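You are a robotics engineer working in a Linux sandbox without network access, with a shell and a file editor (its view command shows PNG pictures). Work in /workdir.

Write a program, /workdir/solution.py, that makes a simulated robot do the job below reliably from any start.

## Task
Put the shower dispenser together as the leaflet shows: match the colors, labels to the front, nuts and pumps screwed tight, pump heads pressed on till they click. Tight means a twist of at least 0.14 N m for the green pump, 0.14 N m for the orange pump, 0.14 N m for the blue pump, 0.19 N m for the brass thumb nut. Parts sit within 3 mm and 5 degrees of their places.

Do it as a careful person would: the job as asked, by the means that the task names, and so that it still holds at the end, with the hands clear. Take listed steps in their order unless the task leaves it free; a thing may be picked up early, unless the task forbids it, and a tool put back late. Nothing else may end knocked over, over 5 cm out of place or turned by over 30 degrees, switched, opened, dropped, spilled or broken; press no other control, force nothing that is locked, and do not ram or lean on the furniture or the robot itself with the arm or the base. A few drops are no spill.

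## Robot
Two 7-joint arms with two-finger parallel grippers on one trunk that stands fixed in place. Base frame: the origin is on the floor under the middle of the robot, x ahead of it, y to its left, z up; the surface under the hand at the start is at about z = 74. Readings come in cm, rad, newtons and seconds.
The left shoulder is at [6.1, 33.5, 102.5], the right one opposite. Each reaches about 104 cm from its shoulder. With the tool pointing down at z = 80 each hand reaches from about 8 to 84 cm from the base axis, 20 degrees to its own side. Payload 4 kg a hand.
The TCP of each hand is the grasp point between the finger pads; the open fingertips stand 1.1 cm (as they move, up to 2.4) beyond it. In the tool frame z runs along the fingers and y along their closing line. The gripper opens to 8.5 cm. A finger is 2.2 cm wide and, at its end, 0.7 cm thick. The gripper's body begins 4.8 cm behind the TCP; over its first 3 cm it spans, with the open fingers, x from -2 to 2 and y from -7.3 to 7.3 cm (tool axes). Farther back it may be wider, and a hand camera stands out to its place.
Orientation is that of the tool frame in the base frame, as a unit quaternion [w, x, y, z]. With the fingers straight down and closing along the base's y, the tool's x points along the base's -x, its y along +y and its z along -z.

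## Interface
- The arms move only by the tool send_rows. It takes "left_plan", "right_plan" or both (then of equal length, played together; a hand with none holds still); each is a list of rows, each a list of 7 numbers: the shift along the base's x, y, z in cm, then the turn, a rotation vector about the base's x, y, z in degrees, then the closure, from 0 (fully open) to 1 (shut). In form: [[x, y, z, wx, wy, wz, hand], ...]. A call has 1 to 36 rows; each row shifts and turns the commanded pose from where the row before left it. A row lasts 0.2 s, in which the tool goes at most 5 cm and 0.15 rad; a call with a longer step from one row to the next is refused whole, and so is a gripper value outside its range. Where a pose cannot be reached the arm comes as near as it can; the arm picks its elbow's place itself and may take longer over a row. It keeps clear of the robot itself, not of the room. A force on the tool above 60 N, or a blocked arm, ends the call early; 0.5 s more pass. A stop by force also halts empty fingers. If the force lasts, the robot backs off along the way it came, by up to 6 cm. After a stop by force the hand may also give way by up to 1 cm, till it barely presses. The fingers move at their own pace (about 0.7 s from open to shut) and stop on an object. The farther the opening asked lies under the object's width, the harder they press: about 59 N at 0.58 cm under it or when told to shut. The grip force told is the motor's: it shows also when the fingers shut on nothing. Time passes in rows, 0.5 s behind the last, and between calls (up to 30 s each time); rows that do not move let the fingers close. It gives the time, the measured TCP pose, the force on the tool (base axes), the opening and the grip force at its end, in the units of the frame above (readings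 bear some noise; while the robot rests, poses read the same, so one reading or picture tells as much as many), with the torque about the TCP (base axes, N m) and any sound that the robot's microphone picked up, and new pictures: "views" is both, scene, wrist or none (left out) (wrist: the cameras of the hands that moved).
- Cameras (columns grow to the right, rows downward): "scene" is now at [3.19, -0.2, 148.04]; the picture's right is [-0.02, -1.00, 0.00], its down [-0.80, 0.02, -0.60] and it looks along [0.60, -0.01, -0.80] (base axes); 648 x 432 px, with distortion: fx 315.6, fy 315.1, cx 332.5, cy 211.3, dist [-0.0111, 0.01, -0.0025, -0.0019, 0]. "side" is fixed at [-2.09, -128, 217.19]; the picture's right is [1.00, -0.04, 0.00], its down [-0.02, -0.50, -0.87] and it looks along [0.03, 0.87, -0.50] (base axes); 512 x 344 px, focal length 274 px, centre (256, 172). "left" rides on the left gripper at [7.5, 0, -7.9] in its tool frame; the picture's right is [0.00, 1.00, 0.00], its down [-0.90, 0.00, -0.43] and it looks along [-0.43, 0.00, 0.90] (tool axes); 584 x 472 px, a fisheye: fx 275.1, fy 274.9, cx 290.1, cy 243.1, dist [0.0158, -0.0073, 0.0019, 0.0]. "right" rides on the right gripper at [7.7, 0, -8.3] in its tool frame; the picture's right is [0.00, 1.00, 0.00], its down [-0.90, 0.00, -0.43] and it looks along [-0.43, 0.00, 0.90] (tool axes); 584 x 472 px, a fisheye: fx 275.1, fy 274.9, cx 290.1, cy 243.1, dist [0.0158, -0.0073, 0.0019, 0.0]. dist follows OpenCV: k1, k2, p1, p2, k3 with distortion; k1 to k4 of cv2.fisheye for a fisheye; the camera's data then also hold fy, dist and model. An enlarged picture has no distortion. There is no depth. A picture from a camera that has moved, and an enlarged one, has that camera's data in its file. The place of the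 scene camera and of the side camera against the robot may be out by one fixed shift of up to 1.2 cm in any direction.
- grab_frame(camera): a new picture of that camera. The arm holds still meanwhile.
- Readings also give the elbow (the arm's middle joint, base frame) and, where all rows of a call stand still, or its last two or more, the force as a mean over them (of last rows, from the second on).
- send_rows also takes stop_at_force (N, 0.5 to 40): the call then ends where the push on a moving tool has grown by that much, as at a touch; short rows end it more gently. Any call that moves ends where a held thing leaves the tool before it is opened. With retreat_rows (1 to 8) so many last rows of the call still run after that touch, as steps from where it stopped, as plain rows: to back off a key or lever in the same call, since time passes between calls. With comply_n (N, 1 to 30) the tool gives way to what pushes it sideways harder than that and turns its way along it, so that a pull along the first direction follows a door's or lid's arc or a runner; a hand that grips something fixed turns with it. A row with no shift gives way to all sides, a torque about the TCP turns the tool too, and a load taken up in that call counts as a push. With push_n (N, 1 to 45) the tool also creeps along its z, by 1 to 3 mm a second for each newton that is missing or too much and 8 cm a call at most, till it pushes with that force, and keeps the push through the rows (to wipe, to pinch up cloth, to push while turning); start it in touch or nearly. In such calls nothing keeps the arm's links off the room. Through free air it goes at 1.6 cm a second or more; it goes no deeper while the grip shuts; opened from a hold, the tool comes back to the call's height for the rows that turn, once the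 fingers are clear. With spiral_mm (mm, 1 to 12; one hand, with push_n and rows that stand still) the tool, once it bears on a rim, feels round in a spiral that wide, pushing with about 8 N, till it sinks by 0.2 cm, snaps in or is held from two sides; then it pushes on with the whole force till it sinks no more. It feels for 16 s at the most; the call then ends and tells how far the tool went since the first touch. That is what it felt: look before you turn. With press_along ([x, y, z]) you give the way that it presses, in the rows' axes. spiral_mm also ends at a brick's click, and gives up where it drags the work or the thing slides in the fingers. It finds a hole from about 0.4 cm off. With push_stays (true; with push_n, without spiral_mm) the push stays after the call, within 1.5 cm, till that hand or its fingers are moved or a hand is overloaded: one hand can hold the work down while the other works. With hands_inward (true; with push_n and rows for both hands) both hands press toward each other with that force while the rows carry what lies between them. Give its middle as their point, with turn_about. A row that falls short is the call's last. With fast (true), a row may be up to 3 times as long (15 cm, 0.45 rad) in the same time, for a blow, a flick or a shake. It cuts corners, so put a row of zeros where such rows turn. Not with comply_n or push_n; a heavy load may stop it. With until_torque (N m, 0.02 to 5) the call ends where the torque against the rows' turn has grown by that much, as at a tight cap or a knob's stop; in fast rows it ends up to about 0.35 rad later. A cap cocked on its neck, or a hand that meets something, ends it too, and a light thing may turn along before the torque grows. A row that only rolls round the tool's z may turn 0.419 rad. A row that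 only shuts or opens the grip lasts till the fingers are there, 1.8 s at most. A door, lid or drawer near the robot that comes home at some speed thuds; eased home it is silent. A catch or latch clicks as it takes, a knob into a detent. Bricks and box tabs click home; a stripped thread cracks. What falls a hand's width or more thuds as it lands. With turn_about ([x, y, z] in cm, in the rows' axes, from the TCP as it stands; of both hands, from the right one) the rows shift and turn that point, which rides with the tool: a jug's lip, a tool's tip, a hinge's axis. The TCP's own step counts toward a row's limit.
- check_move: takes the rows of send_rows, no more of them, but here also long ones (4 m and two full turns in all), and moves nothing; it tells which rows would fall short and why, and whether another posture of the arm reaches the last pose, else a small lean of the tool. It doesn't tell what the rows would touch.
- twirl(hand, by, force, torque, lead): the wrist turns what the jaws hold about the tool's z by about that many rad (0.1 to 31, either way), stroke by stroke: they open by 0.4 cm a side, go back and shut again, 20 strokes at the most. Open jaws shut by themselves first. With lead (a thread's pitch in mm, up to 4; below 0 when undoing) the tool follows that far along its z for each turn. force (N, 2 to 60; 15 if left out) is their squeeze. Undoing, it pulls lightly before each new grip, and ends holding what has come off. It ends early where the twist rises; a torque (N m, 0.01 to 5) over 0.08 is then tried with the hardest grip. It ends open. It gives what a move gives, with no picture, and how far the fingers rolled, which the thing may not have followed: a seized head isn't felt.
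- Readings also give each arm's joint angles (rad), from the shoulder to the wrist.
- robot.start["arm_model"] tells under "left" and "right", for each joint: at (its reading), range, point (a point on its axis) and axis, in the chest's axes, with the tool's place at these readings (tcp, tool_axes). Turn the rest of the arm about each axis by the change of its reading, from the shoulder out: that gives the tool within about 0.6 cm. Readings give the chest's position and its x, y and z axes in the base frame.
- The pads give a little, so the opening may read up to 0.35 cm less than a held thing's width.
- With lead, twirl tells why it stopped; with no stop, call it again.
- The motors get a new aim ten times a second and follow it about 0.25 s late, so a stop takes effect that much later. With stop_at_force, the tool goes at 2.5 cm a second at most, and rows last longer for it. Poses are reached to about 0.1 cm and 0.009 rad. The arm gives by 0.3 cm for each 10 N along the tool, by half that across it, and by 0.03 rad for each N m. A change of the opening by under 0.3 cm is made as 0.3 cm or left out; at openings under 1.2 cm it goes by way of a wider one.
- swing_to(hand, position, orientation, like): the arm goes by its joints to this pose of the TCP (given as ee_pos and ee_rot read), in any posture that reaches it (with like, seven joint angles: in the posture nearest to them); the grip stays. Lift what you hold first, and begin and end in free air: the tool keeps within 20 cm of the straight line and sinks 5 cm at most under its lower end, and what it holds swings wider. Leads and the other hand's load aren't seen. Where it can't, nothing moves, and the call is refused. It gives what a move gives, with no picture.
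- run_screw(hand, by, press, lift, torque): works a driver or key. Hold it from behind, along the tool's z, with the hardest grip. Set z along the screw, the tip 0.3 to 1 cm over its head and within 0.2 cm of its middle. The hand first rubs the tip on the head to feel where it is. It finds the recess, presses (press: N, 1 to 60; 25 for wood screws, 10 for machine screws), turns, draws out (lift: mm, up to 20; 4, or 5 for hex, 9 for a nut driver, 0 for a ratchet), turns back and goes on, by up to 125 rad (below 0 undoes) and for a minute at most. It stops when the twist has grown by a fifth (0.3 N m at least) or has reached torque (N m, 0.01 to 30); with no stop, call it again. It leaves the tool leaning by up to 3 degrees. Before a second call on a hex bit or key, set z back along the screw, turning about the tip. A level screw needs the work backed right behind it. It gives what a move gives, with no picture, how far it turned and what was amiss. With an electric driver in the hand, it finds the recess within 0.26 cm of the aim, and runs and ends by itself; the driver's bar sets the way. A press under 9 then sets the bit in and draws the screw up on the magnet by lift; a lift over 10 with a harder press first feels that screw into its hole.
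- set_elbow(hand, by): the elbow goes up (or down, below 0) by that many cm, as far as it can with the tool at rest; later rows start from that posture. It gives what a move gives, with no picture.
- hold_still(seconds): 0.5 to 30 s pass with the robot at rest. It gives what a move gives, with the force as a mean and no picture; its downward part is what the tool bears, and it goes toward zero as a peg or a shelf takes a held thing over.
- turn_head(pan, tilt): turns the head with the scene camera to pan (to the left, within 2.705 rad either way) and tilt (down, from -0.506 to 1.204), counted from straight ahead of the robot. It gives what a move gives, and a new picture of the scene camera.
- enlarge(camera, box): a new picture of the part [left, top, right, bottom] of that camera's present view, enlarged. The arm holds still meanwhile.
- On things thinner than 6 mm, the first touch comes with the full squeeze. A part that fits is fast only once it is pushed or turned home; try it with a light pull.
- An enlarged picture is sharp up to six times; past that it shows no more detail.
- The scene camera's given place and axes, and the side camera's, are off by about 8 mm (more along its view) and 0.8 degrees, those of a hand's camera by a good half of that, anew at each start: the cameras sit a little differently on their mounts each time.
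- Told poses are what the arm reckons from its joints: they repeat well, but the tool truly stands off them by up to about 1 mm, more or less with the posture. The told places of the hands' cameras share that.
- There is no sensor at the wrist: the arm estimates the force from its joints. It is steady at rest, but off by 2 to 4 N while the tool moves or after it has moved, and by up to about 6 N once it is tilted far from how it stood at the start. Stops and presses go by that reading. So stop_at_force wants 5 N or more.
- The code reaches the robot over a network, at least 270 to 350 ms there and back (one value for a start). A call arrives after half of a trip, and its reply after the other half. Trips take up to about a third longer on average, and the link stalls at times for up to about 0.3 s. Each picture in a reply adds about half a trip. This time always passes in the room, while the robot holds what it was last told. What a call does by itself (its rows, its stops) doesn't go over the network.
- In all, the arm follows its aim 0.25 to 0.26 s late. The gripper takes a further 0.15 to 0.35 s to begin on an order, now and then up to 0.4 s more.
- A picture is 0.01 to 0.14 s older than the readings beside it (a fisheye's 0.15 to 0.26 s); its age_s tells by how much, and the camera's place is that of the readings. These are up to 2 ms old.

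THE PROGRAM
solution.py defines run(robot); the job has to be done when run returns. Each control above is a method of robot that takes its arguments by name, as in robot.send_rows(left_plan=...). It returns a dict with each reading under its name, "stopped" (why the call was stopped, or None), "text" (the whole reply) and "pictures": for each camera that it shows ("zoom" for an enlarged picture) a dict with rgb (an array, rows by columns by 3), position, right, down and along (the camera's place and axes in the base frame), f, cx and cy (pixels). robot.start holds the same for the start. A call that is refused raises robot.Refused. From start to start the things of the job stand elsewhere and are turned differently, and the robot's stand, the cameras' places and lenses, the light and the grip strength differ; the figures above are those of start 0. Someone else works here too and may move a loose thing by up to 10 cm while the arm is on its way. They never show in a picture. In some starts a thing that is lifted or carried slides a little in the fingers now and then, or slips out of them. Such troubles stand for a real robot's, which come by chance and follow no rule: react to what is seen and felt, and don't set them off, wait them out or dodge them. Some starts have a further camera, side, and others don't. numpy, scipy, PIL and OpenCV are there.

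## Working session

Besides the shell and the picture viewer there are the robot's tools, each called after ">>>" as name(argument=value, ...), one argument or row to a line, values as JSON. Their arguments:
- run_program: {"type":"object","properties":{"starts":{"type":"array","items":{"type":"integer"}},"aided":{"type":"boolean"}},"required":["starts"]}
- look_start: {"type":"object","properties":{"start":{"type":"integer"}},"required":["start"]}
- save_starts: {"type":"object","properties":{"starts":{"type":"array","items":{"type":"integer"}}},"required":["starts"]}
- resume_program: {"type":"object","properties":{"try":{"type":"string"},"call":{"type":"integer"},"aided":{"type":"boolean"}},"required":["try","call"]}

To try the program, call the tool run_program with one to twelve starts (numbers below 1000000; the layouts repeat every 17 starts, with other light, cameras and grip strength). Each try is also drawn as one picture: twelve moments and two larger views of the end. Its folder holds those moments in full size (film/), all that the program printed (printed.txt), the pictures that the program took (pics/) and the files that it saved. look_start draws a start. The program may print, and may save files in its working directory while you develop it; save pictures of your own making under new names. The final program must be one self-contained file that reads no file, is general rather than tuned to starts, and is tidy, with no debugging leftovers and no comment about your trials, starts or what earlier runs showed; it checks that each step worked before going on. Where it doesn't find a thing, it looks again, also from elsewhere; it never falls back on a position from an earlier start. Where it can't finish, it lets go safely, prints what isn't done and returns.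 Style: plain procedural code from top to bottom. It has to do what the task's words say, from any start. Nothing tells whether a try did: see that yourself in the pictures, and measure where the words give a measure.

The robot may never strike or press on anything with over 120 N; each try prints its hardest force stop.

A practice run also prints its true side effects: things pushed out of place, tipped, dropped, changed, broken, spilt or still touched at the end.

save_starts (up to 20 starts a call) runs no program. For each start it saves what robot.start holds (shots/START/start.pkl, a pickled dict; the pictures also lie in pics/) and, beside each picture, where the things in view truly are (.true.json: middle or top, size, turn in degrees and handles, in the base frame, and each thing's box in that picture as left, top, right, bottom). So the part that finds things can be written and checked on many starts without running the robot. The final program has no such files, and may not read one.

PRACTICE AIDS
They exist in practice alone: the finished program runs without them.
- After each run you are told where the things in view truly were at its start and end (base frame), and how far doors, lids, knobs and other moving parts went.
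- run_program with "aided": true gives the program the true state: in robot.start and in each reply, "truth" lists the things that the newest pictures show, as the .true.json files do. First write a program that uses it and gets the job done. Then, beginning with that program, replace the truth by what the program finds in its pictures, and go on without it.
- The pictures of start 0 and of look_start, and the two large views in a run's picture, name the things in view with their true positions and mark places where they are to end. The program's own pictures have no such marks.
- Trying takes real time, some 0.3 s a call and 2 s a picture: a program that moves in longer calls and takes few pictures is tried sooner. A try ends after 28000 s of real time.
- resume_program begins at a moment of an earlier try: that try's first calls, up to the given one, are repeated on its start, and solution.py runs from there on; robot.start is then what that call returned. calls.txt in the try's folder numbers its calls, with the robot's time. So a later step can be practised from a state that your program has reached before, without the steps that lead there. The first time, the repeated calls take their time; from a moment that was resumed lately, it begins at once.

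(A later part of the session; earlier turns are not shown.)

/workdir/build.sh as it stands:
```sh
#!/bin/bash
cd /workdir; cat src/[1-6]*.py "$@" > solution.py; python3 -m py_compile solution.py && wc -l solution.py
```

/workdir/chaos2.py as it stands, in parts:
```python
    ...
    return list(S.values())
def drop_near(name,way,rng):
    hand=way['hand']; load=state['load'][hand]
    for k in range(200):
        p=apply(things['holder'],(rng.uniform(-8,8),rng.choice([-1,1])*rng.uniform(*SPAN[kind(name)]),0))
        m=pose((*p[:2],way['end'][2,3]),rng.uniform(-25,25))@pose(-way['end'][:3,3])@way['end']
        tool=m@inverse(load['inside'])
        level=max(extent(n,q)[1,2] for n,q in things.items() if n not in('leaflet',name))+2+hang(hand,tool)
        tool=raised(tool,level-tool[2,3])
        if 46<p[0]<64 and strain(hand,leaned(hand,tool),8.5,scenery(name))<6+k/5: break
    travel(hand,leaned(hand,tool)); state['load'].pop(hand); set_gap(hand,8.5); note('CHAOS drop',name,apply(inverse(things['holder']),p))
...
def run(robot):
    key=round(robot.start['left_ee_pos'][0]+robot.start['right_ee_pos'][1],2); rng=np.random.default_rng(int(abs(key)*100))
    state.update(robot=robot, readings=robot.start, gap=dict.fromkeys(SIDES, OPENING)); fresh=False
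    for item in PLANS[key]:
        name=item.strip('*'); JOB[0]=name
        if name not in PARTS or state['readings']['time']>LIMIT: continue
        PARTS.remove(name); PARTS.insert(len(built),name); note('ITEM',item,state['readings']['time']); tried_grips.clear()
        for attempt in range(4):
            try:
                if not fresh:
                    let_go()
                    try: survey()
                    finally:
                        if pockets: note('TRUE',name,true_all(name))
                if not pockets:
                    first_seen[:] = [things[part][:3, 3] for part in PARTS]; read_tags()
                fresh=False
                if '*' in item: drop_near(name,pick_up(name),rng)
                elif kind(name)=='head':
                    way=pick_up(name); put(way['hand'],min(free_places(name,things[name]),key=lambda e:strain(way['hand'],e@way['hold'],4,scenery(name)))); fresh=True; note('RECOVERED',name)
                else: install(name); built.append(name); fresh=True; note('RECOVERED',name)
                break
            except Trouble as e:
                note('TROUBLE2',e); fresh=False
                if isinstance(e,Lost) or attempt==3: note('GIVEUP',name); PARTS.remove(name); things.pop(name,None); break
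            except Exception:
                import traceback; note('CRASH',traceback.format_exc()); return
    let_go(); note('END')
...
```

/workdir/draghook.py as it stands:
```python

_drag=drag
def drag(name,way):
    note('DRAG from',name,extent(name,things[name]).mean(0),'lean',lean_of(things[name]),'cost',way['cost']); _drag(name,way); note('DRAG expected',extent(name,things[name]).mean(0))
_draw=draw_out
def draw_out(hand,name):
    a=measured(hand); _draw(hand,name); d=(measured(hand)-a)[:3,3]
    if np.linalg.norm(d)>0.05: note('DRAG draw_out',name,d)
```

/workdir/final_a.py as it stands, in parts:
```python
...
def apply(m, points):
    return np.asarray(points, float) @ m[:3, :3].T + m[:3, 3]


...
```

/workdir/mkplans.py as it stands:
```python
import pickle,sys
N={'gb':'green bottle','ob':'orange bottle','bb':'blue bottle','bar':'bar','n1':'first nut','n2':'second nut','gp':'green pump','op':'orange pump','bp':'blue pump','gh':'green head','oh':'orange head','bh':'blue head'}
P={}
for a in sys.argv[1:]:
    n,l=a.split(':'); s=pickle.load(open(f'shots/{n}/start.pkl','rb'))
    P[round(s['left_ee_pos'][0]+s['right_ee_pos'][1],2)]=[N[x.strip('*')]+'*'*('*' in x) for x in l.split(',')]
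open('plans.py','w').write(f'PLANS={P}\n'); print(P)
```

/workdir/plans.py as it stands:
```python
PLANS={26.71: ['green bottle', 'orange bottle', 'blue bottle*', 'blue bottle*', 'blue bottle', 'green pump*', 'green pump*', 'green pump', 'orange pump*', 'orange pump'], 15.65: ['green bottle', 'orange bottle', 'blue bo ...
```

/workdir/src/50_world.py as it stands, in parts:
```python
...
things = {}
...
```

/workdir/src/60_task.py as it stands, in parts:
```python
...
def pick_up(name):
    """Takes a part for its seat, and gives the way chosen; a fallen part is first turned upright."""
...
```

```bash
cd /workdir && (TIGHT=1 timeout 560 python3 fake.py 0.3 0 1 2 3 4 > o1.txt 2>&1 & timeout 560 python3 fake.py 0.3 5 6 7 8 9 10 > o2.txt 2>&1; wait); cat o1.txt o2.txt | cut -c1-520
```

```text
The dispenser is together.
0 cpu 37 t 767 pics 71 {'slack': (1.0, 'blue head'), 'room': (0.4, 'blue head/blue pump'), 'j7': (142.0, ''), 'bend': (107.0, 'orange pump'), 'under': (11.0, 'second nut'), 'table': (2.7, 'first nut')} 
     | gbo r0>0(0) | obo F90@30,31 l36>54(4) r0>0(1) | bbo l0>0(0) | bba l0>0(1) | fnu F90@47,-12 l15>15(12) l55>35(2) l0>0(3) | snu r8>8(6) | gpu r0>0(4) | opu r0>0(3) | bpu r0>0(3) | ghe l0>0(0) | ohe r0>0(3) | bhe r0>0(1)
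The dispenser is together.
1 cpu 45 t 1200 pics 105 {'slack': (1.0, 'first nut'), 'room': (-0.4, 'second nut/stand'), 'j7': (155.0, ''), 'bend': (109.0, 'second nut'), 'under': (0.0, 'green head'), 'table': (1.5, 'green head')} 
     | gbo l0>0(0) | obo r0>0(0) | bbo F90@38,-15 r36>54(5) r0>0(0) | bba l0>0(1) | fnu r0>0(3) | snu F90@57,-31 r30>30(33) l55>35(3) l0>0(3) | gpu F70@61,-33 DRAG[stand -0.24 cost 35][-3.9, -5.8] r0>0(3) l55>15(4) | opu r0>0(3) | bpu F110@50,-24 r0>0(5) r55>55(8) | ghe F-85@55,-30 DRAG[orange head -0.16 cost 25][-4.4, -2.5] r28>57(14) r0>0(0) | ohe r0>0(2) | bhe F-85@50,-41 r55>30(2) r0>0(1)
The dispenser is together.
2 cpu 33 t 1061 pics 97 {'slack': (1.0, 'orange bottle'), 'room': (0.4, 'blue head/blue pump'), 'j7': (146.0, ''), 'bend': (107.0, 'bar'), 'under': (8.0, 'orange bottle'), 'table': (2.9, 'blue pump')} 
     | gbo F90@58,-13 r0>0(1) r55>35(2) r0>0(0) | obo F90@45,-30 r0>0(0) r55>35(3) l0>0(0) | bbo l0>0(0) | bba l0>0(1) | fnu r0>0(3) | snu r0>0(3) | gpu r0>0(3) | opu F110@48,-28 r0>0(7) r55>55(7) | bpu F110@48,-21 r0>0(4) r55>55(6) | ghe r0>0(1) | ohe F85@39,-32 r0>0(4) r55>30(3) r0>0(0) | bhe r0>0(1)
The dispenser is together.
3 cpu 34 t 1050 pics 100 {'slack': (1.1, 'green bottle'), 'room': (-0.0, 'blue bottle/orange head'), 'j7': (145.0, ''), 'bend': (108.0, 'first nut'), 'under': (10.0, 'orange bottle'), 'table': (2.6, 'first nut')} 
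     | gbo F90@43,-24 r15>15(28) l55>35(2) l0>0(1) | obo F90@35,-2 l0>0(3) l36>54(3) l0>0(0) | bbo F90@47,-15 r30>30(41) l55>35(3) l0>0(1) | bba l0>0(5) | fnu F90@44,-22 l55>35(11) l0>0(3) | snu r0>0(3) | gpu r0>0(3) | opu r0>0(3) | bpu F90@65,-9 l15>15(9) l55>35(7) | ghe r8>8(4) | ohe r0>0(0) | bhe r0>0(2)
The dispenser is together.
4 cpu 36 t 936 pics 84 {'slack': (1.0, 'orange pump'), 'room': (0.4, 'blue head/blue pump'), 'j7': (142.0, ''), 'bend': (116.0, 'orange pump'), 'under': (2.0, 'first nut'), 'table': (1.8, 'blue head')} 
     | gbo l0>0(1) | obo l0>0(0) | bbo l0>0(0) | bba l0>0(1) | fnu F90@45,-36 r64>26(9) r0>0(3) | snu r0>0(3) | gpu r0>0(3) | opu F70@45,-34 r0>0(0) l55>15(4) | bpu r0>0(3) | ghe r0>0(0) | ohe r0>0(1) | bhe F180@52,-33 r0>0(0) r36>54(4) r36>54(4) r0>0(0)
The dispenser is together.
5 cpu 34 t 967 pics 82 {'slack': (1.0, 'first nut'), 'room': (0.4, 'blue head/blue pump'), 'j7': (143.0, ''), 'bend': (109.0, 'first nut'), 'under': (10.0, 'first nut'), 'table': (1.8, 'orange head')} 
     | gbo l0>0(0) | obo l0>0(0) | bbo l0>0(0) | bba l0>0(1) | fnu F180@38,45 l36>54(4) l36>54(3) l0>0(3) | snu F90@52,43 l36>54(3) l0>0(3) | gpu r0>0(3) | opu r0>0(3) | bpu r0>0(3) | ghe r0>0(0) | ohe F180@46,35 l36>54(4) l36>54(3) l0>0(0) | bhe r0>0(0)
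The dispenser is together.
6 cpu 29 t 693 pics 64 {'slack': (1.1, 'green head'), 'room': (0.4, 'blue head/blue pump'), 'j7': (147.0, 'blue head'), 'bend': (105.0, 'green head'), 'under': (13.0, 'orange head'), 'table': (2.3, 'orange head')} 
     | gbo l0>0(0) | obo l0>0(0) | bbo l0>0(0) | bba l0>0(1) | fnu r0>0(3) | snu r0>0(3) | gpu r0>0(3) | opu r0>0(3) | bpu r0>0(3) | ghe r0>0(0) | ohe F-85@69,-43 r0>0(5) r36>49(3) r0>0(0) | bhe r0>0(3)
The dispenser is together.
7 cpu 33 t 805 pics 72 {'slack': (1.0, 'first nut'), 'room': (0.4, 'blue head/blue pump'), 'j7': (145.0, ''), 'bend': (106.0, 'orange pump'), 'under': (22.0, 'blue pump'), 'table': (2.7, 'first nut')} 
     | gbo l0>0(2) | obo r0>0(1) | bbo l0>0(1) | bba l0>0(1) | fnu F90@69,-44 r0>0(0) r55>35(3) r0>0(3) | snu r0>0(3) | gpu r0>0(3) | opu r0>0(3) | bpu F90@44,-5 r0>0(0) l55>35(6) | ghe r0>0(2) | ohe r0>0(0) | bhe r0>0(0)
The dispenser is together.
8 cpu 35 t 998 pics 83 {'slack': (1.0, 'blue bottle'), 'room': (0.4, 'blue head/blue pump'), 'j7': (144.0, ''), 'bend': (107.0, 'orange pump'), 'under': (0.0, 'green head'), 'table': (0.6, 'orange head')} 
     | gbo l0>0(0) | obo l0>0(0) | bbo l0>0(7) | bba l0>0(1) | fnu r0>0(3) | snu r0>0(3) | gpu r0>0(3) | opu r0>0(3) | bpu r0>0(3) | ghe F-85@44,-20 r64>21(10) r0>0(0) | ohe F-85@69,-32 DRAG[stand -0.14 cost 28][2.9, 0.7] r28>57(20) r0>0(0) | bhe F180@42,-11 r55>35(3) r28>62(10) r0>0(2)
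The dispenser is together.
9 cpu 26 t 841 pics 77 {'slack': (1.0, 'blue bottle'), 'room': (0.4, 'blue head/blue pump'), 'j7': (150.0, ''), 'bend': (104.0, 'blue bottle'), 'under': (10.0, 'green head'), 'table': (2.0, 'green head')} 
     | gbo l0>0(0) | obo F90@60,32 l28>62(5) l0>0(0) | bbo r0>0(1) | bba l0>0(1) | fnu r0>0(3) | snu r0>0(3) | gpu F110@68,42 l0>0(0) l55>55(8) | opu r0>0(3) | bpu r0>0(3) | ghe F-85@66,-21 r0>0(1) r64>21(4) r0>0(0) | ohe r0>0(3) | bhe r0>0(0)
The dispenser is together.
10 cpu 27 t 822 pics 75 {'slack': (1.0, 'blue head'), 'room': (0.4, 'blue head/blue pump'), 'j7': (142.0, ''), 'bend': (105.0, 'blue pump'), 'under': (11.0, 'orange bottle'), 'table': (1.8, 'blue head')} 
     | gbo l0>0(1) | obo F90@38,23 l28>62(8) l0>0(0) | bbo l0>0(1) | bba l0>0(1) | fnu l0>0(3) | snu r0>0(3) | gpu r0>0(3) | opu r0>0(3) | bpu r0>0(3) | ghe l0>0(2) | ohe r0>0(1) | bhe F180@40,37 l36>54(4) l0>0(0) l36>54(3) l0>0(0)
```

>>> save_starts(
  starts=[64,90,92,88],
)

```text
shots/64: start.pkl, pics/000_scene.true.json, pics/000_right.true.json, pics/000_left.true.json, pics/000_side.true.json
shots/90: start.pkl, pics/000_scene.true.json, pics/000_right.true.json, pics/000_left.true.json, pics/000_side.true.json
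shots/92: start.pkl, pics/000_scene.true.json, pics/000_right.true.json, pics/000_left.true.json, pics/000_side.true.json
shots/88: start.pkl, pics/000_scene.true.json, pics/000_right.true.json, pics/000_left.true.json, pics/000_side.true.json
```

```bash
cd /workdir && python3 - <<'E'
s=open('chaos2.py').read()
if 'near=' not in s:
    s=s.replace("def drop_near(name,way,rng):","def drop_near(name,way,rng,near='holder'):")
    s=s.replace("p=apply(things['holder'],(rng.uniform(-8,8)","p=apply(things[near],(rng.uniform(-8,8)")
    s=s.replace("name=item.strip('*')","name=item.strip('*^')")
    s=s.replace("if '*' in item: drop_near(name,pick_up(name),rng)","if '*' in item: drop_near(name,pick_up(name),rng)\n                elif '^' in item: drop_near(name,pick_up(name),rng,'stand')")
    open('chaos2.py','w').write(s)
s=open('mkplans.py').read()
s=s.replace("N[x.strip('*')]+'*'*('*' in x)","N[x.strip('*^')]+'*'*('*' in x)+'^'*('^' in x)")
open('mkplans.py','w').write(s)
E
python3 mkplans.py "64:gb,ob,bb,bar,n1*,n1,gp*,gp,gh*,gh,op^,op" "90:gb,ob,bb,bar*,bar,gp*,gp,op^,op,gh*,gh" "92:gb*,gb,ob,bb,bar*,bar,gh*,gh,gp^,gp" "88:gb,ob,bb,gp^,gp,op^,op,n1*,n1,bp*,bp" && ./build.sh hooks.py draghook.py plans.py chaos2.py; awk 'length>120' src/*.py | wc -l; grep -n "near" chaos2.py | cut -c1-150
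```

```text
{14.02: ['green bottle', 'orange bottle', 'blue bottle', 'bar', 'first nut*', 'first nut', 'green pump*', 'green pump', 'green head*', 'green head', 'orange pump^', 'orange pump'], 20.12: ['green bottle', 'orange bottle', 'blue bottle', 'bar*', 'bar', 'green pump*', 'green pump', 'orange pump^', 'orange pump', 'green head*', 'green head'], 13.33: ['green bottle*', 'green bottle', 'orange bottle', 'blue bottle', 'bar*', 'bar', 'green head*', 'green head', 'green pump^', 'green pump'], 17.18: ['green bottle', 'orange bottle', 'blue bottle', 'green pump^', 'green pump', 'orange pump^', 'orange pump', 'first nut*', 'first nut', 'blue pump*', 'blue pump']}
1727 solution.py
0
8:def drop_near(name,way,rng,near='holder'):
11:        p=apply(things[near],(rng.uniform(-8,8),rng.choice([-1,1])*rng.uniform(*SPAN[kind(name)]),0))
37:                if '*' in item: drop_near(name,pick_up(name),rng)
38:                elif '^' in item: drop_near(name,pick_up(name),rng,'stand')
```

>>> run_program(
  starts=[64,90,92,88],
  aided=true,
)

```text
start 64: the program ran to its end; ended at 1643 s after 404 calls; force stops 0; side effects: sd pump green on the floor; picture: runs/024_start64/film.png
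truly, at the start (base frame, cm): dispenser holder middle [54.8, -8.4, 80.6], turned -93.0 degrees; green shampoo bottle middle [65.6, -13.0, 80.6], turned 58.0 degrees; orange conditioner bottle middle [54.9, 16.7, 80.6], turned -44.0 degrees; blue body wash bottle middle [74.5, 24.7, 80.6], turned 97.0 degrees; lock bar middle [45.6, -6.8, 74.4], turned -89.0 degrees; green pump middle [66.5, -49.0, 82.1], turned -89.0 degrees; pump head middle [52.8, -27.3, 74.9], turned -99.0 degrees; orange pump middle [66.4, -38.6, 82.1], turned -89.0 degrees; pump head middle [56.1, -34.6, 74.9], turned 94.0 degrees; blue pump middle [66.4, -43.8, 82.1], turned -89.0 degrees; pump head middle [56.9, -44.6, 74.9], turned 125.0 degrees; brass thumb nut middle [44.1, -29.9, 74.7], turned -58.0 degrees; brass thumb nut middle [49.4, -40.7, 74.7], turned -116.0 degrees; pump drying stand middle [66.4, -43.8, 79.0], turned -89.0 degrees
truly, at the end (base frame, cm): dispenser holder middle [54.8, -8.4, 80.6], turned -93.0 degrees; green shampoo bottle middle [55.1, -2.2, 81.4], turned -93.0 degrees; orange conditioner bottle middle [54.9, -8.4, 81.4], turned -93.0 degrees; blue body wash bottle middle [54.6, -14.5, 81.4], turned -93.0 degrees; lock bar middle [54.8, -8.3, 85.6], turned -92.0 degrees; green pump middle [-9.7, 50.2, 1.6], turned -73.0 degrees; pump head middle [52.8, -27.3, 74.9], turned -99.0 degrees; orange pump middle [66.4, -38.6, 82.1], turned -89.0 degrees; pump head middle [56.1, -34.6, 74.9], turned 94.0 degrees; blue pump middle [66.4, -43.8, 82.1], turned -89.0 degrees; pump head middle [56.9, -44.6, 74.9], turned 125.0 degrees; brass thumb nut middle [55.3, 2.8, 87.4], turned 78.0 degrees; brass thumb nut middle [49.4, -40.7, 74.7], turned -116.0 degrees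; pump drying stand middle [66.4, -43.8, 79.0], turned -89.0 degrees

start 90: the program ran to its end; ended at 1700 s after 438 calls; force stops 0; side effects: none; picture: runs/024_start90/film.png
truly, at the start (base frame, cm): dispenser holder middle [53.5, -4.3, 80.6], turned -134.0 degrees; green shampoo bottle middle [63.3, 27.7, 80.6], turned 129.0 degrees; orange conditioner bottle middle [56.7, 15.0, 80.6], turned 144.0 degrees; blue body wash bottle middle [54.8, 37.0, 80.6], turned 27.0 degrees; lock bar middle [42.6, 23.8, 74.4], turned 104.0 degrees; green pump middle [74.2, -36.5, 82.1], turned -84.0 degrees; pump head middle [56.9, -20.7, 74.9], turned 179.0 degrees; orange pump middle [73.1, -26.2, 82.1], turned -84.0 degrees; pump head middle [55.4, -29.5, 74.9], turned 32.0 degrees; blue pump middle [73.6, -31.3, 82.1], turned -84.0 degrees; pump head middle [46.0, -37.5, 74.9], turned -47.0 degrees; brass thumb nut middle [41.2, -21.8, 74.7], turned -70.0 degrees; brass thumb nut middle [45.8, -22.6, 74.7], turned 4.0 degrees; pump drying stand middle [73.6, -31.3, 79.0], turned -84.0 degrees; shower dispenser leaflet middle [79.2, 2.3, 87.3], turned -90.0 degrees
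truly, at the end (base frame, cm): dispenser holder middle [53.5, -4.3, 80.6], turned -134.0 degrees; green shampoo bottle middle [57.7, 0.1, 81.4], turned -134.0 degrees; orange conditioner bottle middle [53.4, -4.4, 81.4], turned -133.0 degrees; blue body wash bottle middle [49.2, -8.8, 81.4], turned -134.0 degrees; lock bar middle [53.4, -4.4, 85.6], turned -133.0 degrees; green pump middle [57.7, 0.1, 85.4], turned 46.0 degrees; pump head middle [56.9, -20.7, 74.9], turned 179.0 degrees; orange pump middle [86.9, -11.4, 75.9], turned -74.0 degrees; pump head middle [55.4, -29.5, 74.9], turned 32.0 degrees; blue pump middle [72.9, -31.4, 82.1], turned -88.0 degrees; pump head middle [46.0, -37.5, 74.9], turned -47.0 degrees; brass thumb nut middle [41.2, -21.8, 74.7], turned -70.0 degrees; brass thumb nut middle [45.8, -22.6, 74.7], turned 4.0 degrees; pump drying stand middle [73.0, -31.3, 79.0], turned -87.0 degrees

start 92: the program ran to its end; ended at 1745 s after 417 calls; force stops 0; side effects: sd head on the floor; picture: runs/024_start92/film.png
truly, at the start (base frame, cm): dispenser holder middle [57.1, 1.0, 80.6], turned -82.0 degrees; green shampoo bottle middle [74.1, 32.8, 80.6], turned 120.0 degrees; orange conditioner bottle middle [42.2, 1.9, 80.6], turned 81.0 degrees; blue body wash bottle middle [65.5, 33.2, 80.6], turned -170.0 degrees; lock bar middle [51.2, 29.6, 74.4], turned -126.0 degrees; green pump middle [65.0, -33.6, 82.1], turned -83.0 degrees; pump head middle [53.6, -17.8, 74.9], turned -51.0 degrees; orange pump middle [63.7, -23.2, 82.1], turned -83.0 degrees; pump head middle [48.4, -25.7, 74.9], turned -114.0 degrees; blue pump middle [64.3, -28.4, 82.1], turned -83.0 degrees; pump head middle [53.6, -39.1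, 74.9], turned 166.0 degrees; brass thumb nut middle [41.8, -25.7, 74.7], turned -70.0 degrees; brass thumb nut middle [48.0, -37.0, 74.7], turned -55.0 degrees; pump drying stand middle [64.3, -28.4, 79.0], turned -83.0 degrees; shower dispenser leaflet middle [76.8, 4.2, 87.3], turned -91.0 degrees
truly, at the end (base frame, cm): dispenser holder middle [57.1, 1.0, 80.6], turned -82.0 degrees; green shampoo bottle middle [56.2, 7.2, 81.4], turned -80.0 degrees; orange conditioner bottle middle [57.1, 1.0, 81.4], turned -82.0 degrees; blue body wash bottle middle [58.0, -5.0, 81.4], turned -82.0 degrees; lock bar middle [57.1, 1.0, 85.6], turned -82.0 degrees; green pump middle [62.1, -25.8, 75.9], turned 122.0 degrees; pump head middle [53.6, -17.8, 74.9], turned -51.0 degrees; orange pump middle [63.8, -23.1, 82.1], turned -84.0 degrees; pump head middle [-15.0, -98.6, 0.9], turned 56.0 degrees; blue pump middle [64.4, -28.4, 82.1], turned -83.0 degrees; pump head middle [53.6, -39.1, 74.9], turned 166.0 degrees; brass thumb nut middle [41.8, -25.7, 74.7], turned -70.0 degrees; brass thumb nut middle [48.0, -37.0, 74.7], turned -55.0 degrees; pump drying stand middle [64.4, -28.4, 79.0], turned -83.0 degrees

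start 88: the program ran to its end; ended at 1615 s after 462 calls; force stops 0; side effects: none; picture: runs/024_start88/film.png
truly, at the start (base frame, cm): dispenser holder middle [55.5, -5.0, 80.6], turned -90.0 degrees; green shampoo bottle middle [63.8, 15.3, 80.6], turned 55.0 degrees; orange conditioner bottle middle [65.3, -1.0, 80.6], turned -66.0 degrees; blue body wash bottle middle [75.3, 29.8, 80.6], turned 135.0 degrees; lock bar middle [44.9, -2.9, 74.4], turned -94.0 degrees; green pump middle [65.4, -39.0, 82.1], turned -89.0 degrees; pump head middle [66.0, -14.0, 74.9], turned -86.0 degrees; orange pump middle [65.2, -28.6, 82.1], turned -89.0 degrees; pump head middle [46.4, -22.4, 74.9], turned -83.0 degrees; blue pump middle [65.3, -33.8, 82.1], turned -89.0 degrees; pump head middle [48.4, -39.0, 74.9], turned 95.0 degrees; brass thumb nut middle [42.8, -27.7, 74.7], turned -81.0 degrees; brass thumb nut middle [47.6, -32.2, 74.7], turned 86.0 degrees; pump drying stand middle [65.3, -33.8, 79.0], turned -89.0 degrees; shower dispenser leaflet middle [80.8, -5.3, 87.3], turned -88.0 degrees
truly, at the end (base frame, cm): dispenser holder middle [55.5, -5.0, 80.6], turned -90.0 degrees; green shampoo bottle middle [55.5, 1.2, 81.4], turned -90.0 degrees; orange conditioner bottle middle [55.5, -5.0, 81.4], turned -90.0 degrees; blue body wash bottle middle [55.6, -11.2, 81.4], turned -90.0 degrees; lock bar middle [44.9, -2.8, 74.4], turned -94.0 degrees; green pump middle [55.5, 1.2, 85.4], turned -15.0 degrees; pump head middle [66.3, -12.9, 74.9], turned -150.0 degrees; orange pump middle [55.5, -5.0, 85.5], turned -76.0 degrees; pump head middle [48.7, -21.5, 74.9], turned 138.0 degrees; blue pump middle [55.6, -11.2, 85.4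], turned 180.0 degrees; pump head middle [48.4, -39.0, 74.9], turned 95.0 degrees; brass thumb nut middle [42.7, -27.7, 74.7], turned -81.0 degrees; brass thumb nut middle [55.5, 6.2, 87.4], turned 88.0 degrees; pump drying stand middle [65.3, -33.8, 79.0], turned -89.0 degrees
```

```bash
cd /workdir; for s in 64 90 92 88; do echo == $s; grep -E "^(ITEM|CHAOS|TRUE|TROUBLE2|GIVEUP|RECOVERED|DRAG|EXAMINE|PLAN|CRASH)" runs/024_start$s/log.txt | cut -c1-210 | awk '/^ITEM/{n++} n>3 || /TROUBLE|CHAOS|DRAG|EXAM|TRUE/'; done
```

```text
== 64
ITEM bar 266.1
PLAN bar right pitch 0.0 0.02 end [54.82, -8.27, 85.12] cost 33.34
DRAG from bar [45.53, -6.77, 74.42] lean 0.0 cost 33.34
DRAG expected [43.54, -6.82, 74.42]
EXAMINE bar ['0:2.39'] [43.63, -6.82, 74.08] err [0.03, -0.02, 0.08] yaw 0.1 lean 0.4/0
PLAN bar right pitch 0.39 0.02 end [54.82, -8.27, 85.12] cost 1.58
RECOVERED bar
ITEM first nut* 338.7
PLAN first nut right pitch 0.0 0.02 end [55.32, 2.81, 86.61] cost 2.8
CHAOS drop first nut [-0.73, -5.13, 0.0]
ITEM first nut 362.8
TRUE first nut ['[-2.2, -11.4, 1.3] yaw 17 tilt 90', '[32.5, -3.9, 0.8] yaw -23 tilt 0']
EXAMINE first nut ['0:1.57', '90:2.03', '180:1.69'] [42.74, -5.96, 75.29] err [0.05, -0.04, 0.09] lean 90.0/90
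PLAN first nut left pitch 28.0 62.03 end [62.0, 18.0, 74.0] cost 130.43
PLAN first nut left pitch 0.0 0.0 end [56.59, 18.59, 75.24] cost 0.82
EXAMINE first nut ['0:1.69', '90:2.13', '180:1.72'] [56.61, 18.58, 75.3] err [-0.17, -0.16, 0.1] lean 90.3/90
PLAN first nut left pitch 55.0 35.27 end [50.0, 18.0, 74.0] cost 1.93
EXAMINE first nut ['0:2.21', '90:1.63', '180:1.73'] [49.93, 18.01, 73.99] err [-0.07, 0.01, -0.01] yaw 0.0 lean 0.0/0
PLAN first nut left pitch 0.0 0.02 end [55.27, 2.8, 86.61] cost 2.82
RECOVERED first nut
ITEM green pump* 663.9
EXAMINE green pump ['90:1.12', '70:1.10', '110:1.05']  missing
TROUBLE2 cannot make out how the green pump rests
TRUE green pump ['[40.1, 13.4, 8.2] yaw 3 tilt 0']
PLAN green pump right pitch 0.0 0.0 end [55.01, -2.32, 87.34] cost 3.52
CHAOS drop green pump [-6.06, -5.51, 0.0]
ITEM green pump 794.7
TRUE green pump ['[-55.6, -67.1, -72.3] yaw 20 tilt 90']
EXAMINE green pump ['70:1.43', '90:1.42', '70:1.36', '110:1.44', '90:1.07', '70:1.48']  missing
TROUBLE2 cannot make out how the green pump rests
TRUE green pump ['[-55.8, -66.9, -72.3] yaw 19 tilt 90']
EXAMINE green pump ['70:1.62', '90:1.45', '70:1.48', '110:1.36', '90:1.09', '70:1.48'] [54.37, 0.81, 76.64] err [-12.25, 37.87, -5.87] lean 69.2/0
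PLAN green pump left pitch 64.0 5.2 end [55.02, -2.33, 87.32] cost 53.44
PLAN green pump left pitch 30.0 30.0 end [43.04, 10.77, 76.95] cost 118.69
DRAG from green pump [54.15, -0.73, 76.23] lean 69.2 cost 118.69
TROUBLE2 the left hand met something on its way down
TRUE green pump ['[-55.6, -67.0, -72.3] yaw 20 tilt 90']
EXAMINE green pump ['70:1.51', '90:1.39', '70:1.33', '110:1.40', '90:1.08', '70:1.45'] [54.47, 0.68, 76.75] err [-11.96, 37.7, -5.73] lean 69.9/0
PLAN green pump left pitch 64.0 5.85 end [55.03, -2.32, 87.31] cost 50.05
PLAN green pump left pitch 30.0 30.0 end [55.18, 22.65, 76.87] cost 114.01
DRAG from green pump [54.44, -0.9, 76.37] lean 69.85 cost 114.01
TROUBLE2 the right hand met something on its way down
TRUE green pump ['[-55.7, -66.9, -72.4] yaw 19 tilt 90']
EXAMINE green pump ['70:1.42', '90:1.41', '70:1.39', '110:1.44', '90:1.11', '70:1.43']  missing
TROUBLE2 cannot make out how the green pump rests
GIVEUP green pump
== 90
ITEM bar* 255.5
PLAN bar left pitch 0.01 0.01 end [53.64, -4.25, 85.26] cost 1.4
CHAOS drop bar [-4.19, -3.11, 0.0]
ITEM bar 286.2
TRUE bar []
EXAMINE bar ['0:2.34'] [49.68, 7.81, 74.23] no truth
PLAN bar right pitch 0.12 0.02 end [53.47, -4.36, 85.3] cost 1.23
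DRAG draw_out bar [-0.2, 1.04, 0.28]
RECOVERED bar
ITEM green pump* 443.7
PLAN green pump right pitch 0.0 0.0 end [57.58, -0.11, 87.31] cost 3.51
TROUBLE2 the green pump slipped out of the right hand
TRUE green pump ['[-7.1, 14.2, 1.5] yaw 147 tilt 90']
EXAMINE green pump ['90:1.90', '70:1.54', '110:1.70'] [68.12, -7.44, 75.89] err [-0.46, -0.04, 0.28] lean 90.2/90
PLAN green pump left pitch 55.0 35.24 end [57.62, -0.01, 87.34] cost 144.15
PLAN green pump right pitch 0.0 0.0 end [44.84, 7.48, 75.6] cost 7.44
TROUBLE2 the right hand did not get the green pump
TRUE green pump ['[-6.5, 14.1, 1.5] yaw 132 tilt 90']
EXAMINE green pump ['90:2.09', '70:1.57', '110:1.95'] [68.11, -7.75, 75.76] err [0.03, -0.1, 0.16] lean 90.2/90
PLAN green pump left pitch 64.0 26.23 end [57.65, 0.02, 87.36] cost 66.35
PLAN green pump right pitch 15.0 15.0 end [43.97, 7.75, 75.6] cost 7.86
EXAMINE green pump ['90:2.14', '70:1.50', '110:2.04'] [44.06, 7.91, 75.8] err [0.08, -0.04, 0.3] lean 90.0/90
PLAN green pump left pitch 55.0 35.03 end [57.65, 0.02, 87.36] cost 5.51
CHAOS drop green pump [-4.95, 2.52, 0.0]
ITEM green pump 776.1
TRUE green pump ['[-3.5, 10.2, 1.4] yaw -0 tilt 90']
EXAMINE green pump ['90:2.06', '70:1.54', '110:1.85'] [64.48, -10.11, 75.84] err [-0.07, -0.11, 0.24] lean 90.1/90
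PLAN green pump right pitch 55.0 35.14 end [57.71, 0.1, 87.37] cost 145.55
PLAN green pump right pitch 0.0 0.0 end [44.42, 7.68, 75.59] cost 1.86
TROUBLE2 the green pump slipped out of the right hand
TRUE green pump ['[-4.3, 9.9, 1.4] yaw -170 tilt 90']
EXAMINE green pump ['90:2.09', '70:1.38', '110:2.13'] [64.98, -9.17, 75.81] err [-0.06, -0.11, 0.21] lean 90.5/90
PLAN green pump right pitch 64.0 26.53 end [57.65, 0.02, 87.37] cost 115.71
PLAN green pump right pitch 0.0 0.0 end [44.11, 13.73, 75.61] cost 4.89
TROUBLE2 the right hand did not get the green pump
TRUE green pump ['[-4.8, 9.8, 1.4] yaw 180 tilt 90']
EXAMINE green pump ['90:2.04', '70:1.39', '110:1.95'] [64.97, -9.07, 75.81] err [-0.08, -0.07, 0.31] lean 90.3/90
PLAN green pump right pitch 55.0 35.29 end [57.67, -0.08, 87.36] cost 141.39
PLAN green pump left pitch 15.0 15.0 end [42.8, 10.75, 75.6] cost 6.33
EXAMINE green pump ['90:2.13', '70:1.45', '110:2.05'] [42.76, 10.76, 75.77] err [-0.04, -0.1, 0.26] lean 90.4/90
PLAN green pump left pitch 55.0 35.39 end [57.67, -0.08, 87.36] cost 4.19
RECOVERED green pump
ITEM orange pump^ 1219.7
PLAN orange pump right pitch 0.0 0.0 end [53.3, -4.47, 87.44] cost 3.47
CHAOS drop orange pump [0.27, 34.69, -0.05]
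ITEM orange pump 1249.8
TRUE orange pump ['[-18.0, 29.0, 1.7] yaw 60 tilt 90']
EXAMINE orange pump ['0:1.07', '90:1.56', '70:1.41', '110:1.42', '90:1.49', '70:1.43', '110:1.41'] [76.92, -35.48, 75.08] err [3.48, -2.23, -7.02] lean 89.9/0
PLAN orange pump right pitch 55.0 34.89 end [53.34, -4.32, 87.49] cost 55.85
PLAN orange pump right pitch 0.0 0.0 end [44.92, 7.49, 75.59] cost 27.48
DRAG from orange pump [76.98, -33.73, 75.08] lean 89.89 cost 27.48
TROUBLE2 the right hand met something on its way down
TRUE orange pump ['[-17.9, 29.1, 1.8] yaw 60 tilt 90']
EXAMINE orange pump ['90:1.25', '70:1.24', '110:1.23']  missing
TROUBLE2 cannot make out how the orange pump rests
TRUE orange pump ['[-18.2, 29.0, 1.8] yaw 60 tilt 90']
EXAMINE orange pump ['90:1.08', '110:1.41', '110:1.54', '90:1.22', '70:1.42', '110:1.37']  missing
TROUBLE2 cannot make out how the orange pump rests
TRUE orange pump ['[-18.0, 29.0, 1.7] yaw 60 tilt 90']
EXAMINE orange pump ['110:1.36', '90:1.29', '70:1.49', '110:1.46', '90:1.09', '70:1.38', '110:1.16']  missing
TROUBLE2 cannot make out how the orange pump rests
GIVEUP orange pump
== 92
CHAOS drop green bottle [-1.48, 3.04, -0.0]
TRUE green bottle ['[-1.5, 3.2, 9.5] yaw -28 tilt 0']
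EXAMINE green bottle ['0:1.52', '90:1.24', '0:2.00', '90:1.41'] [60.04, 3.03, 76.73] err [0.04, 0.03, -0.07] yaw -1.0 lean 0.3/0
ITEM blue bottle 368.2
PLAN blue bottle left pitch 0.01 0.02 end [58.04, -5.16, 74.69] cost 1.18
RECOVERED blue bottle
ITEM bar* 418.6
PLAN bar left pitch 0.01 0.02 end [57.02, 1.12, 85.09] cost 1.62
CHAOS drop bar [1.01, 4.03, 0.0]
ITEM bar 448.4
TRUE bar ['[-0.6, 6.3, 0.5] yaw 178 tilt 0']
EXAMINE bar ['0:2.04'] [63.21, 2.63, 73.92] err [0.01, 0.03, -0.08] yaw 0.4 lean 0.1/0
PLAN bar right pitch 0.11 0.02 end [57.09, 1.07, 85.07] cost 139.14
DRAG from bar [63.21, 2.63, 74.37] lean 0.11 cost 139.14
DRAG expected [61.4, 16.51, 74.37]
EXAMINE bar ['0:2.29'] [61.37, 16.33, 73.92] err [-0.03, 0.03, -0.08] yaw 0.5 lean 0.2/0
PLAN bar left pitch 0.19 0.02 end [57.09, 1.07, 85.07] cost 5.56
DRAG draw_out bar [0.96, -0.07, 0.26]
RECOVERED bar
ITEM green head* 634.3
PLAN green head right pitch 0.0 0.0 end [65.03, -33.52, 87.7] cost 0.44
CHAOS drop green head [7.46, -3.41, 0.0]
ITEM green head 665.5
TRUE green head ['[18.2, -6.3, 1.0] yaw 30 tilt 0', '[88.0, -86.1, -72.9] yaw 137 tilt 0', '[39.3, -9.4, 1.1] yaw -113 tilt 0']
EXAMINE green head ['0:1.24', '85:1.36', '85:1.24', '180:1.25']  missing
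TROUBLE2 cannot make out how the green head rests
TRUE green head ['[18.1, -6.3, 1.1] yaw 30 tilt 0', '[87.8, -86.1, -72.9] yaw 137 tilt 0', '[39.2, -9.4, 1.1] yaw -113 tilt 0']
PLAN green head right pitch 0.05 0.0 end [65.05, -33.61, 87.71] cost 2.01
TROUBLE2 the green head is not where it should be
TRUE green head ['[18.1, -6.3, 1.1] yaw 31 tilt 0', '[88.0, -86.0, -72.9] yaw 138 tilt 0', '[39.2, -9.4, 1.1] yaw -112 tilt 0']
EXAMINE green head ['0:1.17', '85:1.27', '85:1.25', '180:1.14']  missing
TROUBLE2 cannot make out how the green head rests
TRUE green head ['[18.2, -6.3, 1.1] yaw 30 tilt 0', '[87.6, -86.4, -72.9] yaw 137 tilt 0', '[39.2, -9.5, 1.1] yaw -113 tilt 0']
EXAMINE green head ['0:1.25', '85:1.24', '85:1.25', '180:1.18']  missing
TROUBLE2 cannot make out how the green head rests
GIVEUP green head
ITEM green pump^ 1112.4
TRUE green pump ['[35.5, 2.6, 8.3] yaw -2 tilt 0']
PLAN green pump right pitch 0.01 0.0 end [56.26, 7.34, 87.32] cost 3.39
CHAOS drop green pump [27.01, 0.15, 0.2]
ITEM green pump 1221.1
TRUE green pump ['[27.3, 0.8, 2.1] yaw -159 tilt 95']
EXAMINE green pump ['90:1.72', '70:1.38', '110:1.53', '90:1.70', '70:1.29', '110:1.43'] [60.25, -25.92, 75.62] err [-0.11, -0.22, -0.34] lean 94.1/95
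PLAN green pump left pitch 55.0 39.09 end [56.33, 7.36, 87.31] cost 18.21
PLAN green pump right pitch 0.0 0.0 end [42.55, 0.95, 75.71] cost 6.93
TROUBLE2 the right hand met something beside the green pump
TRUE green pump ['[27.4, 1.0, 2.1] yaw -158 tilt 95']
EXAMINE green pump ['90:1.69', '70:1.39', '110:1.75', '90:1.68', '70:1.27', '110:1.58'] [60.28, -25.89, 75.67] err [-0.09, -0.19, -0.31] lean 94.9/95
PLAN green pump left pitch 55.0 39.89 end [56.28, 7.38, 87.31] cost 18.55
PLAN green pump right pitch 0.0 0.0 end [42.55, 0.95, 75.74] cost 13.1
TROUBLE2 the right hand met something beside the green pump
TRUE green pump ['[27.4, 0.8, 2.1] yaw -158 tilt 95']
EXAMINE green pump ['90:1.65', '70:1.42', '110:1.72', '90:1.63', '70:1.34', '110:1.56'] [60.31, -25.9, 75.7] err [-0.06, -0.2, -0.29] lean 95.4/95
PLAN green pump left pitch 55.0 40.41 end [56.27, 7.36, 87.3] cost 18.44
PLAN green pump right pitch 0.0 0.0 end [42.55, 0.95, 75.75] cost 17.31
TROUBLE2 the right hand met something beside the green pump
TRUE green pump ['[27.3, 0.9, 2.1] yaw -157 tilt 95']
EXAMINE green pump ['90:1.66', '70:1.39', '110:1.50', '90:1.44', '70:1.35', '110:1.57'] [60.26, -25.91, 75.65] err [-0.1, -0.21, -0.32] lean 94.6/95
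PLAN green pump left pitch 55.0 39.57 end [56.29, 7.33, 87.29] cost 18.28
PLAN green pump right pitch 0.0 0.0 end [42.55, 0.95, 75.73] cost 22.01
TROUBLE2 the right hand met something beside the green pump
GIVEUP green pump
== 88
ITEM green pump^ 251.4
PLAN green pump right pitch 0.0 0.0 end [55.55, 1.19, 87.31] cost 2.96
CHAOS drop green pump [28.26, 7.97, 0.04]
ITEM green pump 281.2
TRUE green pump ['[24.6, 19.0, 1.6] yaw 128 tilt 90']
EXAMINE green pump ['90:2.05', '70:1.36', '110:1.58'] [75.64, -31.07, 75.5] err [0.07, -0.11, -0.0] lean 89.9/90
PLAN green pump right pitch 55.0 34.86 end [55.61, 1.26, 87.29] cost 55.45
PLAN green pump right pitch 0.0 0.0 end [43.36, 22.39, 75.59] cost 9.66
EXAMINE green pump ['90:1.98', '70:1.32', '110:1.43'] [43.42, 22.51, 75.76] err [-0.15, 0.03, 0.25] lean 90.5/90
PLAN green pump left pitch 55.0 35.51 end [55.61, 1.26, 87.29] cost 3.61
RECOVERED green pump
ITEM orange pump^ 483.5
PLAN orange pump right pitch 0.0 0.0 end [55.54, -4.9, 87.33] cost 2.97
CHAOS drop orange pump [29.08, 7.94, 0.06]
ITEM orange pump 510.5
TRUE orange pump ['[0.4, 5.7, 1.7] yaw 84 tilt 90']
EXAMINE orange pump ['90:1.95', '70:1.43', '110:1.64'] [61.02, -7.08, 75.62] err [-0.27, -0.04, 0.02] lean 90.3/90
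PLAN orange pump right pitch 55.0 35.29 end [55.5, -4.83, 87.33] cost 170.03
PLAN orange pump left pitch 0.0 0.0 end [43.21, 22.45, 75.6] cost 10.4
EXAMINE orange pump ['90:2.04', '70:1.50', '110:2.00'] [45.18, 21.05, 75.83] err [-0.02, -0.04, 0.22] lean 90.2/90
PLAN orange pump left pitch 55.0 35.19 end [55.5, -4.83, 87.33] cost 4.29
RECOVERED orange pump
ITEM first nut* 782.0
PLAN first nut right pitch 0.0 0.04 end [55.55, 6.29, 86.65] cost 0.65
CHAOS drop first nut [-5.97, -2.23, 0.0]
ITEM first nut 815.4
TRUE first nut ['[22.8, -12.6, 0.8] yaw 9 tilt 0', '[-9.4, -6.2, 0.7] yaw -26 tilt 180']
EXAMINE first nut ['0:1.83', '90:1.70', '180:2.27'] [49.3, 4.35, 75.59] err [-0.0, -0.05, 0.12] lean 180.0/180
PLAN first nut left pitch 28.0 62.0 end [49.74, 29.23, 75.24] cost 27.87
PLAN first nut left pitch 15.0 15.0 end [56.0, 18.0, 75.53] cost 25.81
TROUBLE2 the left hand met something beside the first nut
TRUE first nut ['[22.7, -12.7, 0.8] yaw 9 tilt 0', '[-9.4, -6.2, 0.7] yaw -26 tilt 180']
EXAMINE first nut ['0:1.84', '90:1.68', '180:2.18'] [49.32, 4.37, 75.61] err [0.02, -0.03, 0.14] lean 180.0/180
PLAN first nut left pitch 28.0 62.0 end [49.62, 29.34, 75.24] cost 18.28
PLAN first nut left pitch 15.0 15.0 end [62.0, 24.0, 75.53] cost 10.82
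EXAMINE first nut ['0:1.74', '90:1.55', '180:2.14'] [62.05, 23.86, 75.55] err [0.05, -0.04, 0.09] lean 180.0/180
PLAN first nut left pitch 36.0 54.0 end [55.46, 23.39, 75.24] cost 2.62
EXAMINE first nut ['0:1.63', '90:1.96', '180:1.59'] [55.79, 23.15, 75.35] err [0.16, 0.1, 0.13] lean 90.6/90
PLAN first nut left pitch 36.0 54.64 end [56.0, 24.0, 74.0] cost 2.38
EXAMINE first nut ['0:2.25', '90:1.58', '180:1.72'] [56.01, 24.01, 74.07] err [0.01, 0.01, 0.07] yaw 0.0 lean 0.0/0
PLAN first nut left pitch 0.0 0.08 end [55.53, 6.22, 86.65] cost 0.74
RECOVERED first nut
ITEM blue pump* 1362.6
PLAN blue pump right pitch 0.0 0.0 end [55.56, -11.07, 87.25] cost 2.92
CHAOS drop blue pump [6.07, -4.13, 0.0]
ITEM blue pump 1388.8
TRUE blue pump ['[21.7, -11.1, 1.7] yaw 104 tilt 90']
EXAMINE blue pump ['90:2.03', '70:1.44', '110:1.64'] [43.83, -24.87, 75.54] err [-0.42, 0.04, -0.07] lean 90.7/90
PLAN blue pump right pitch 55.0 35.66 end [55.42, -11.01, 87.25] cost 35.62
PLAN blue pump right pitch 0.0 0.0 end [42.56, 23.1, 75.61] cost 12.42
EXAMINE blue pump ['90:2.15', '70:1.38', '110:2.05'] [42.63, 22.96, 75.73] err [-0.03, -0.04, 0.23] lean 90.1/90
PLAN blue pump left pitch 64.0 26.14 end [55.42, -11.01, 87.25] cost 4.38
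RECOVERED blue pump
```

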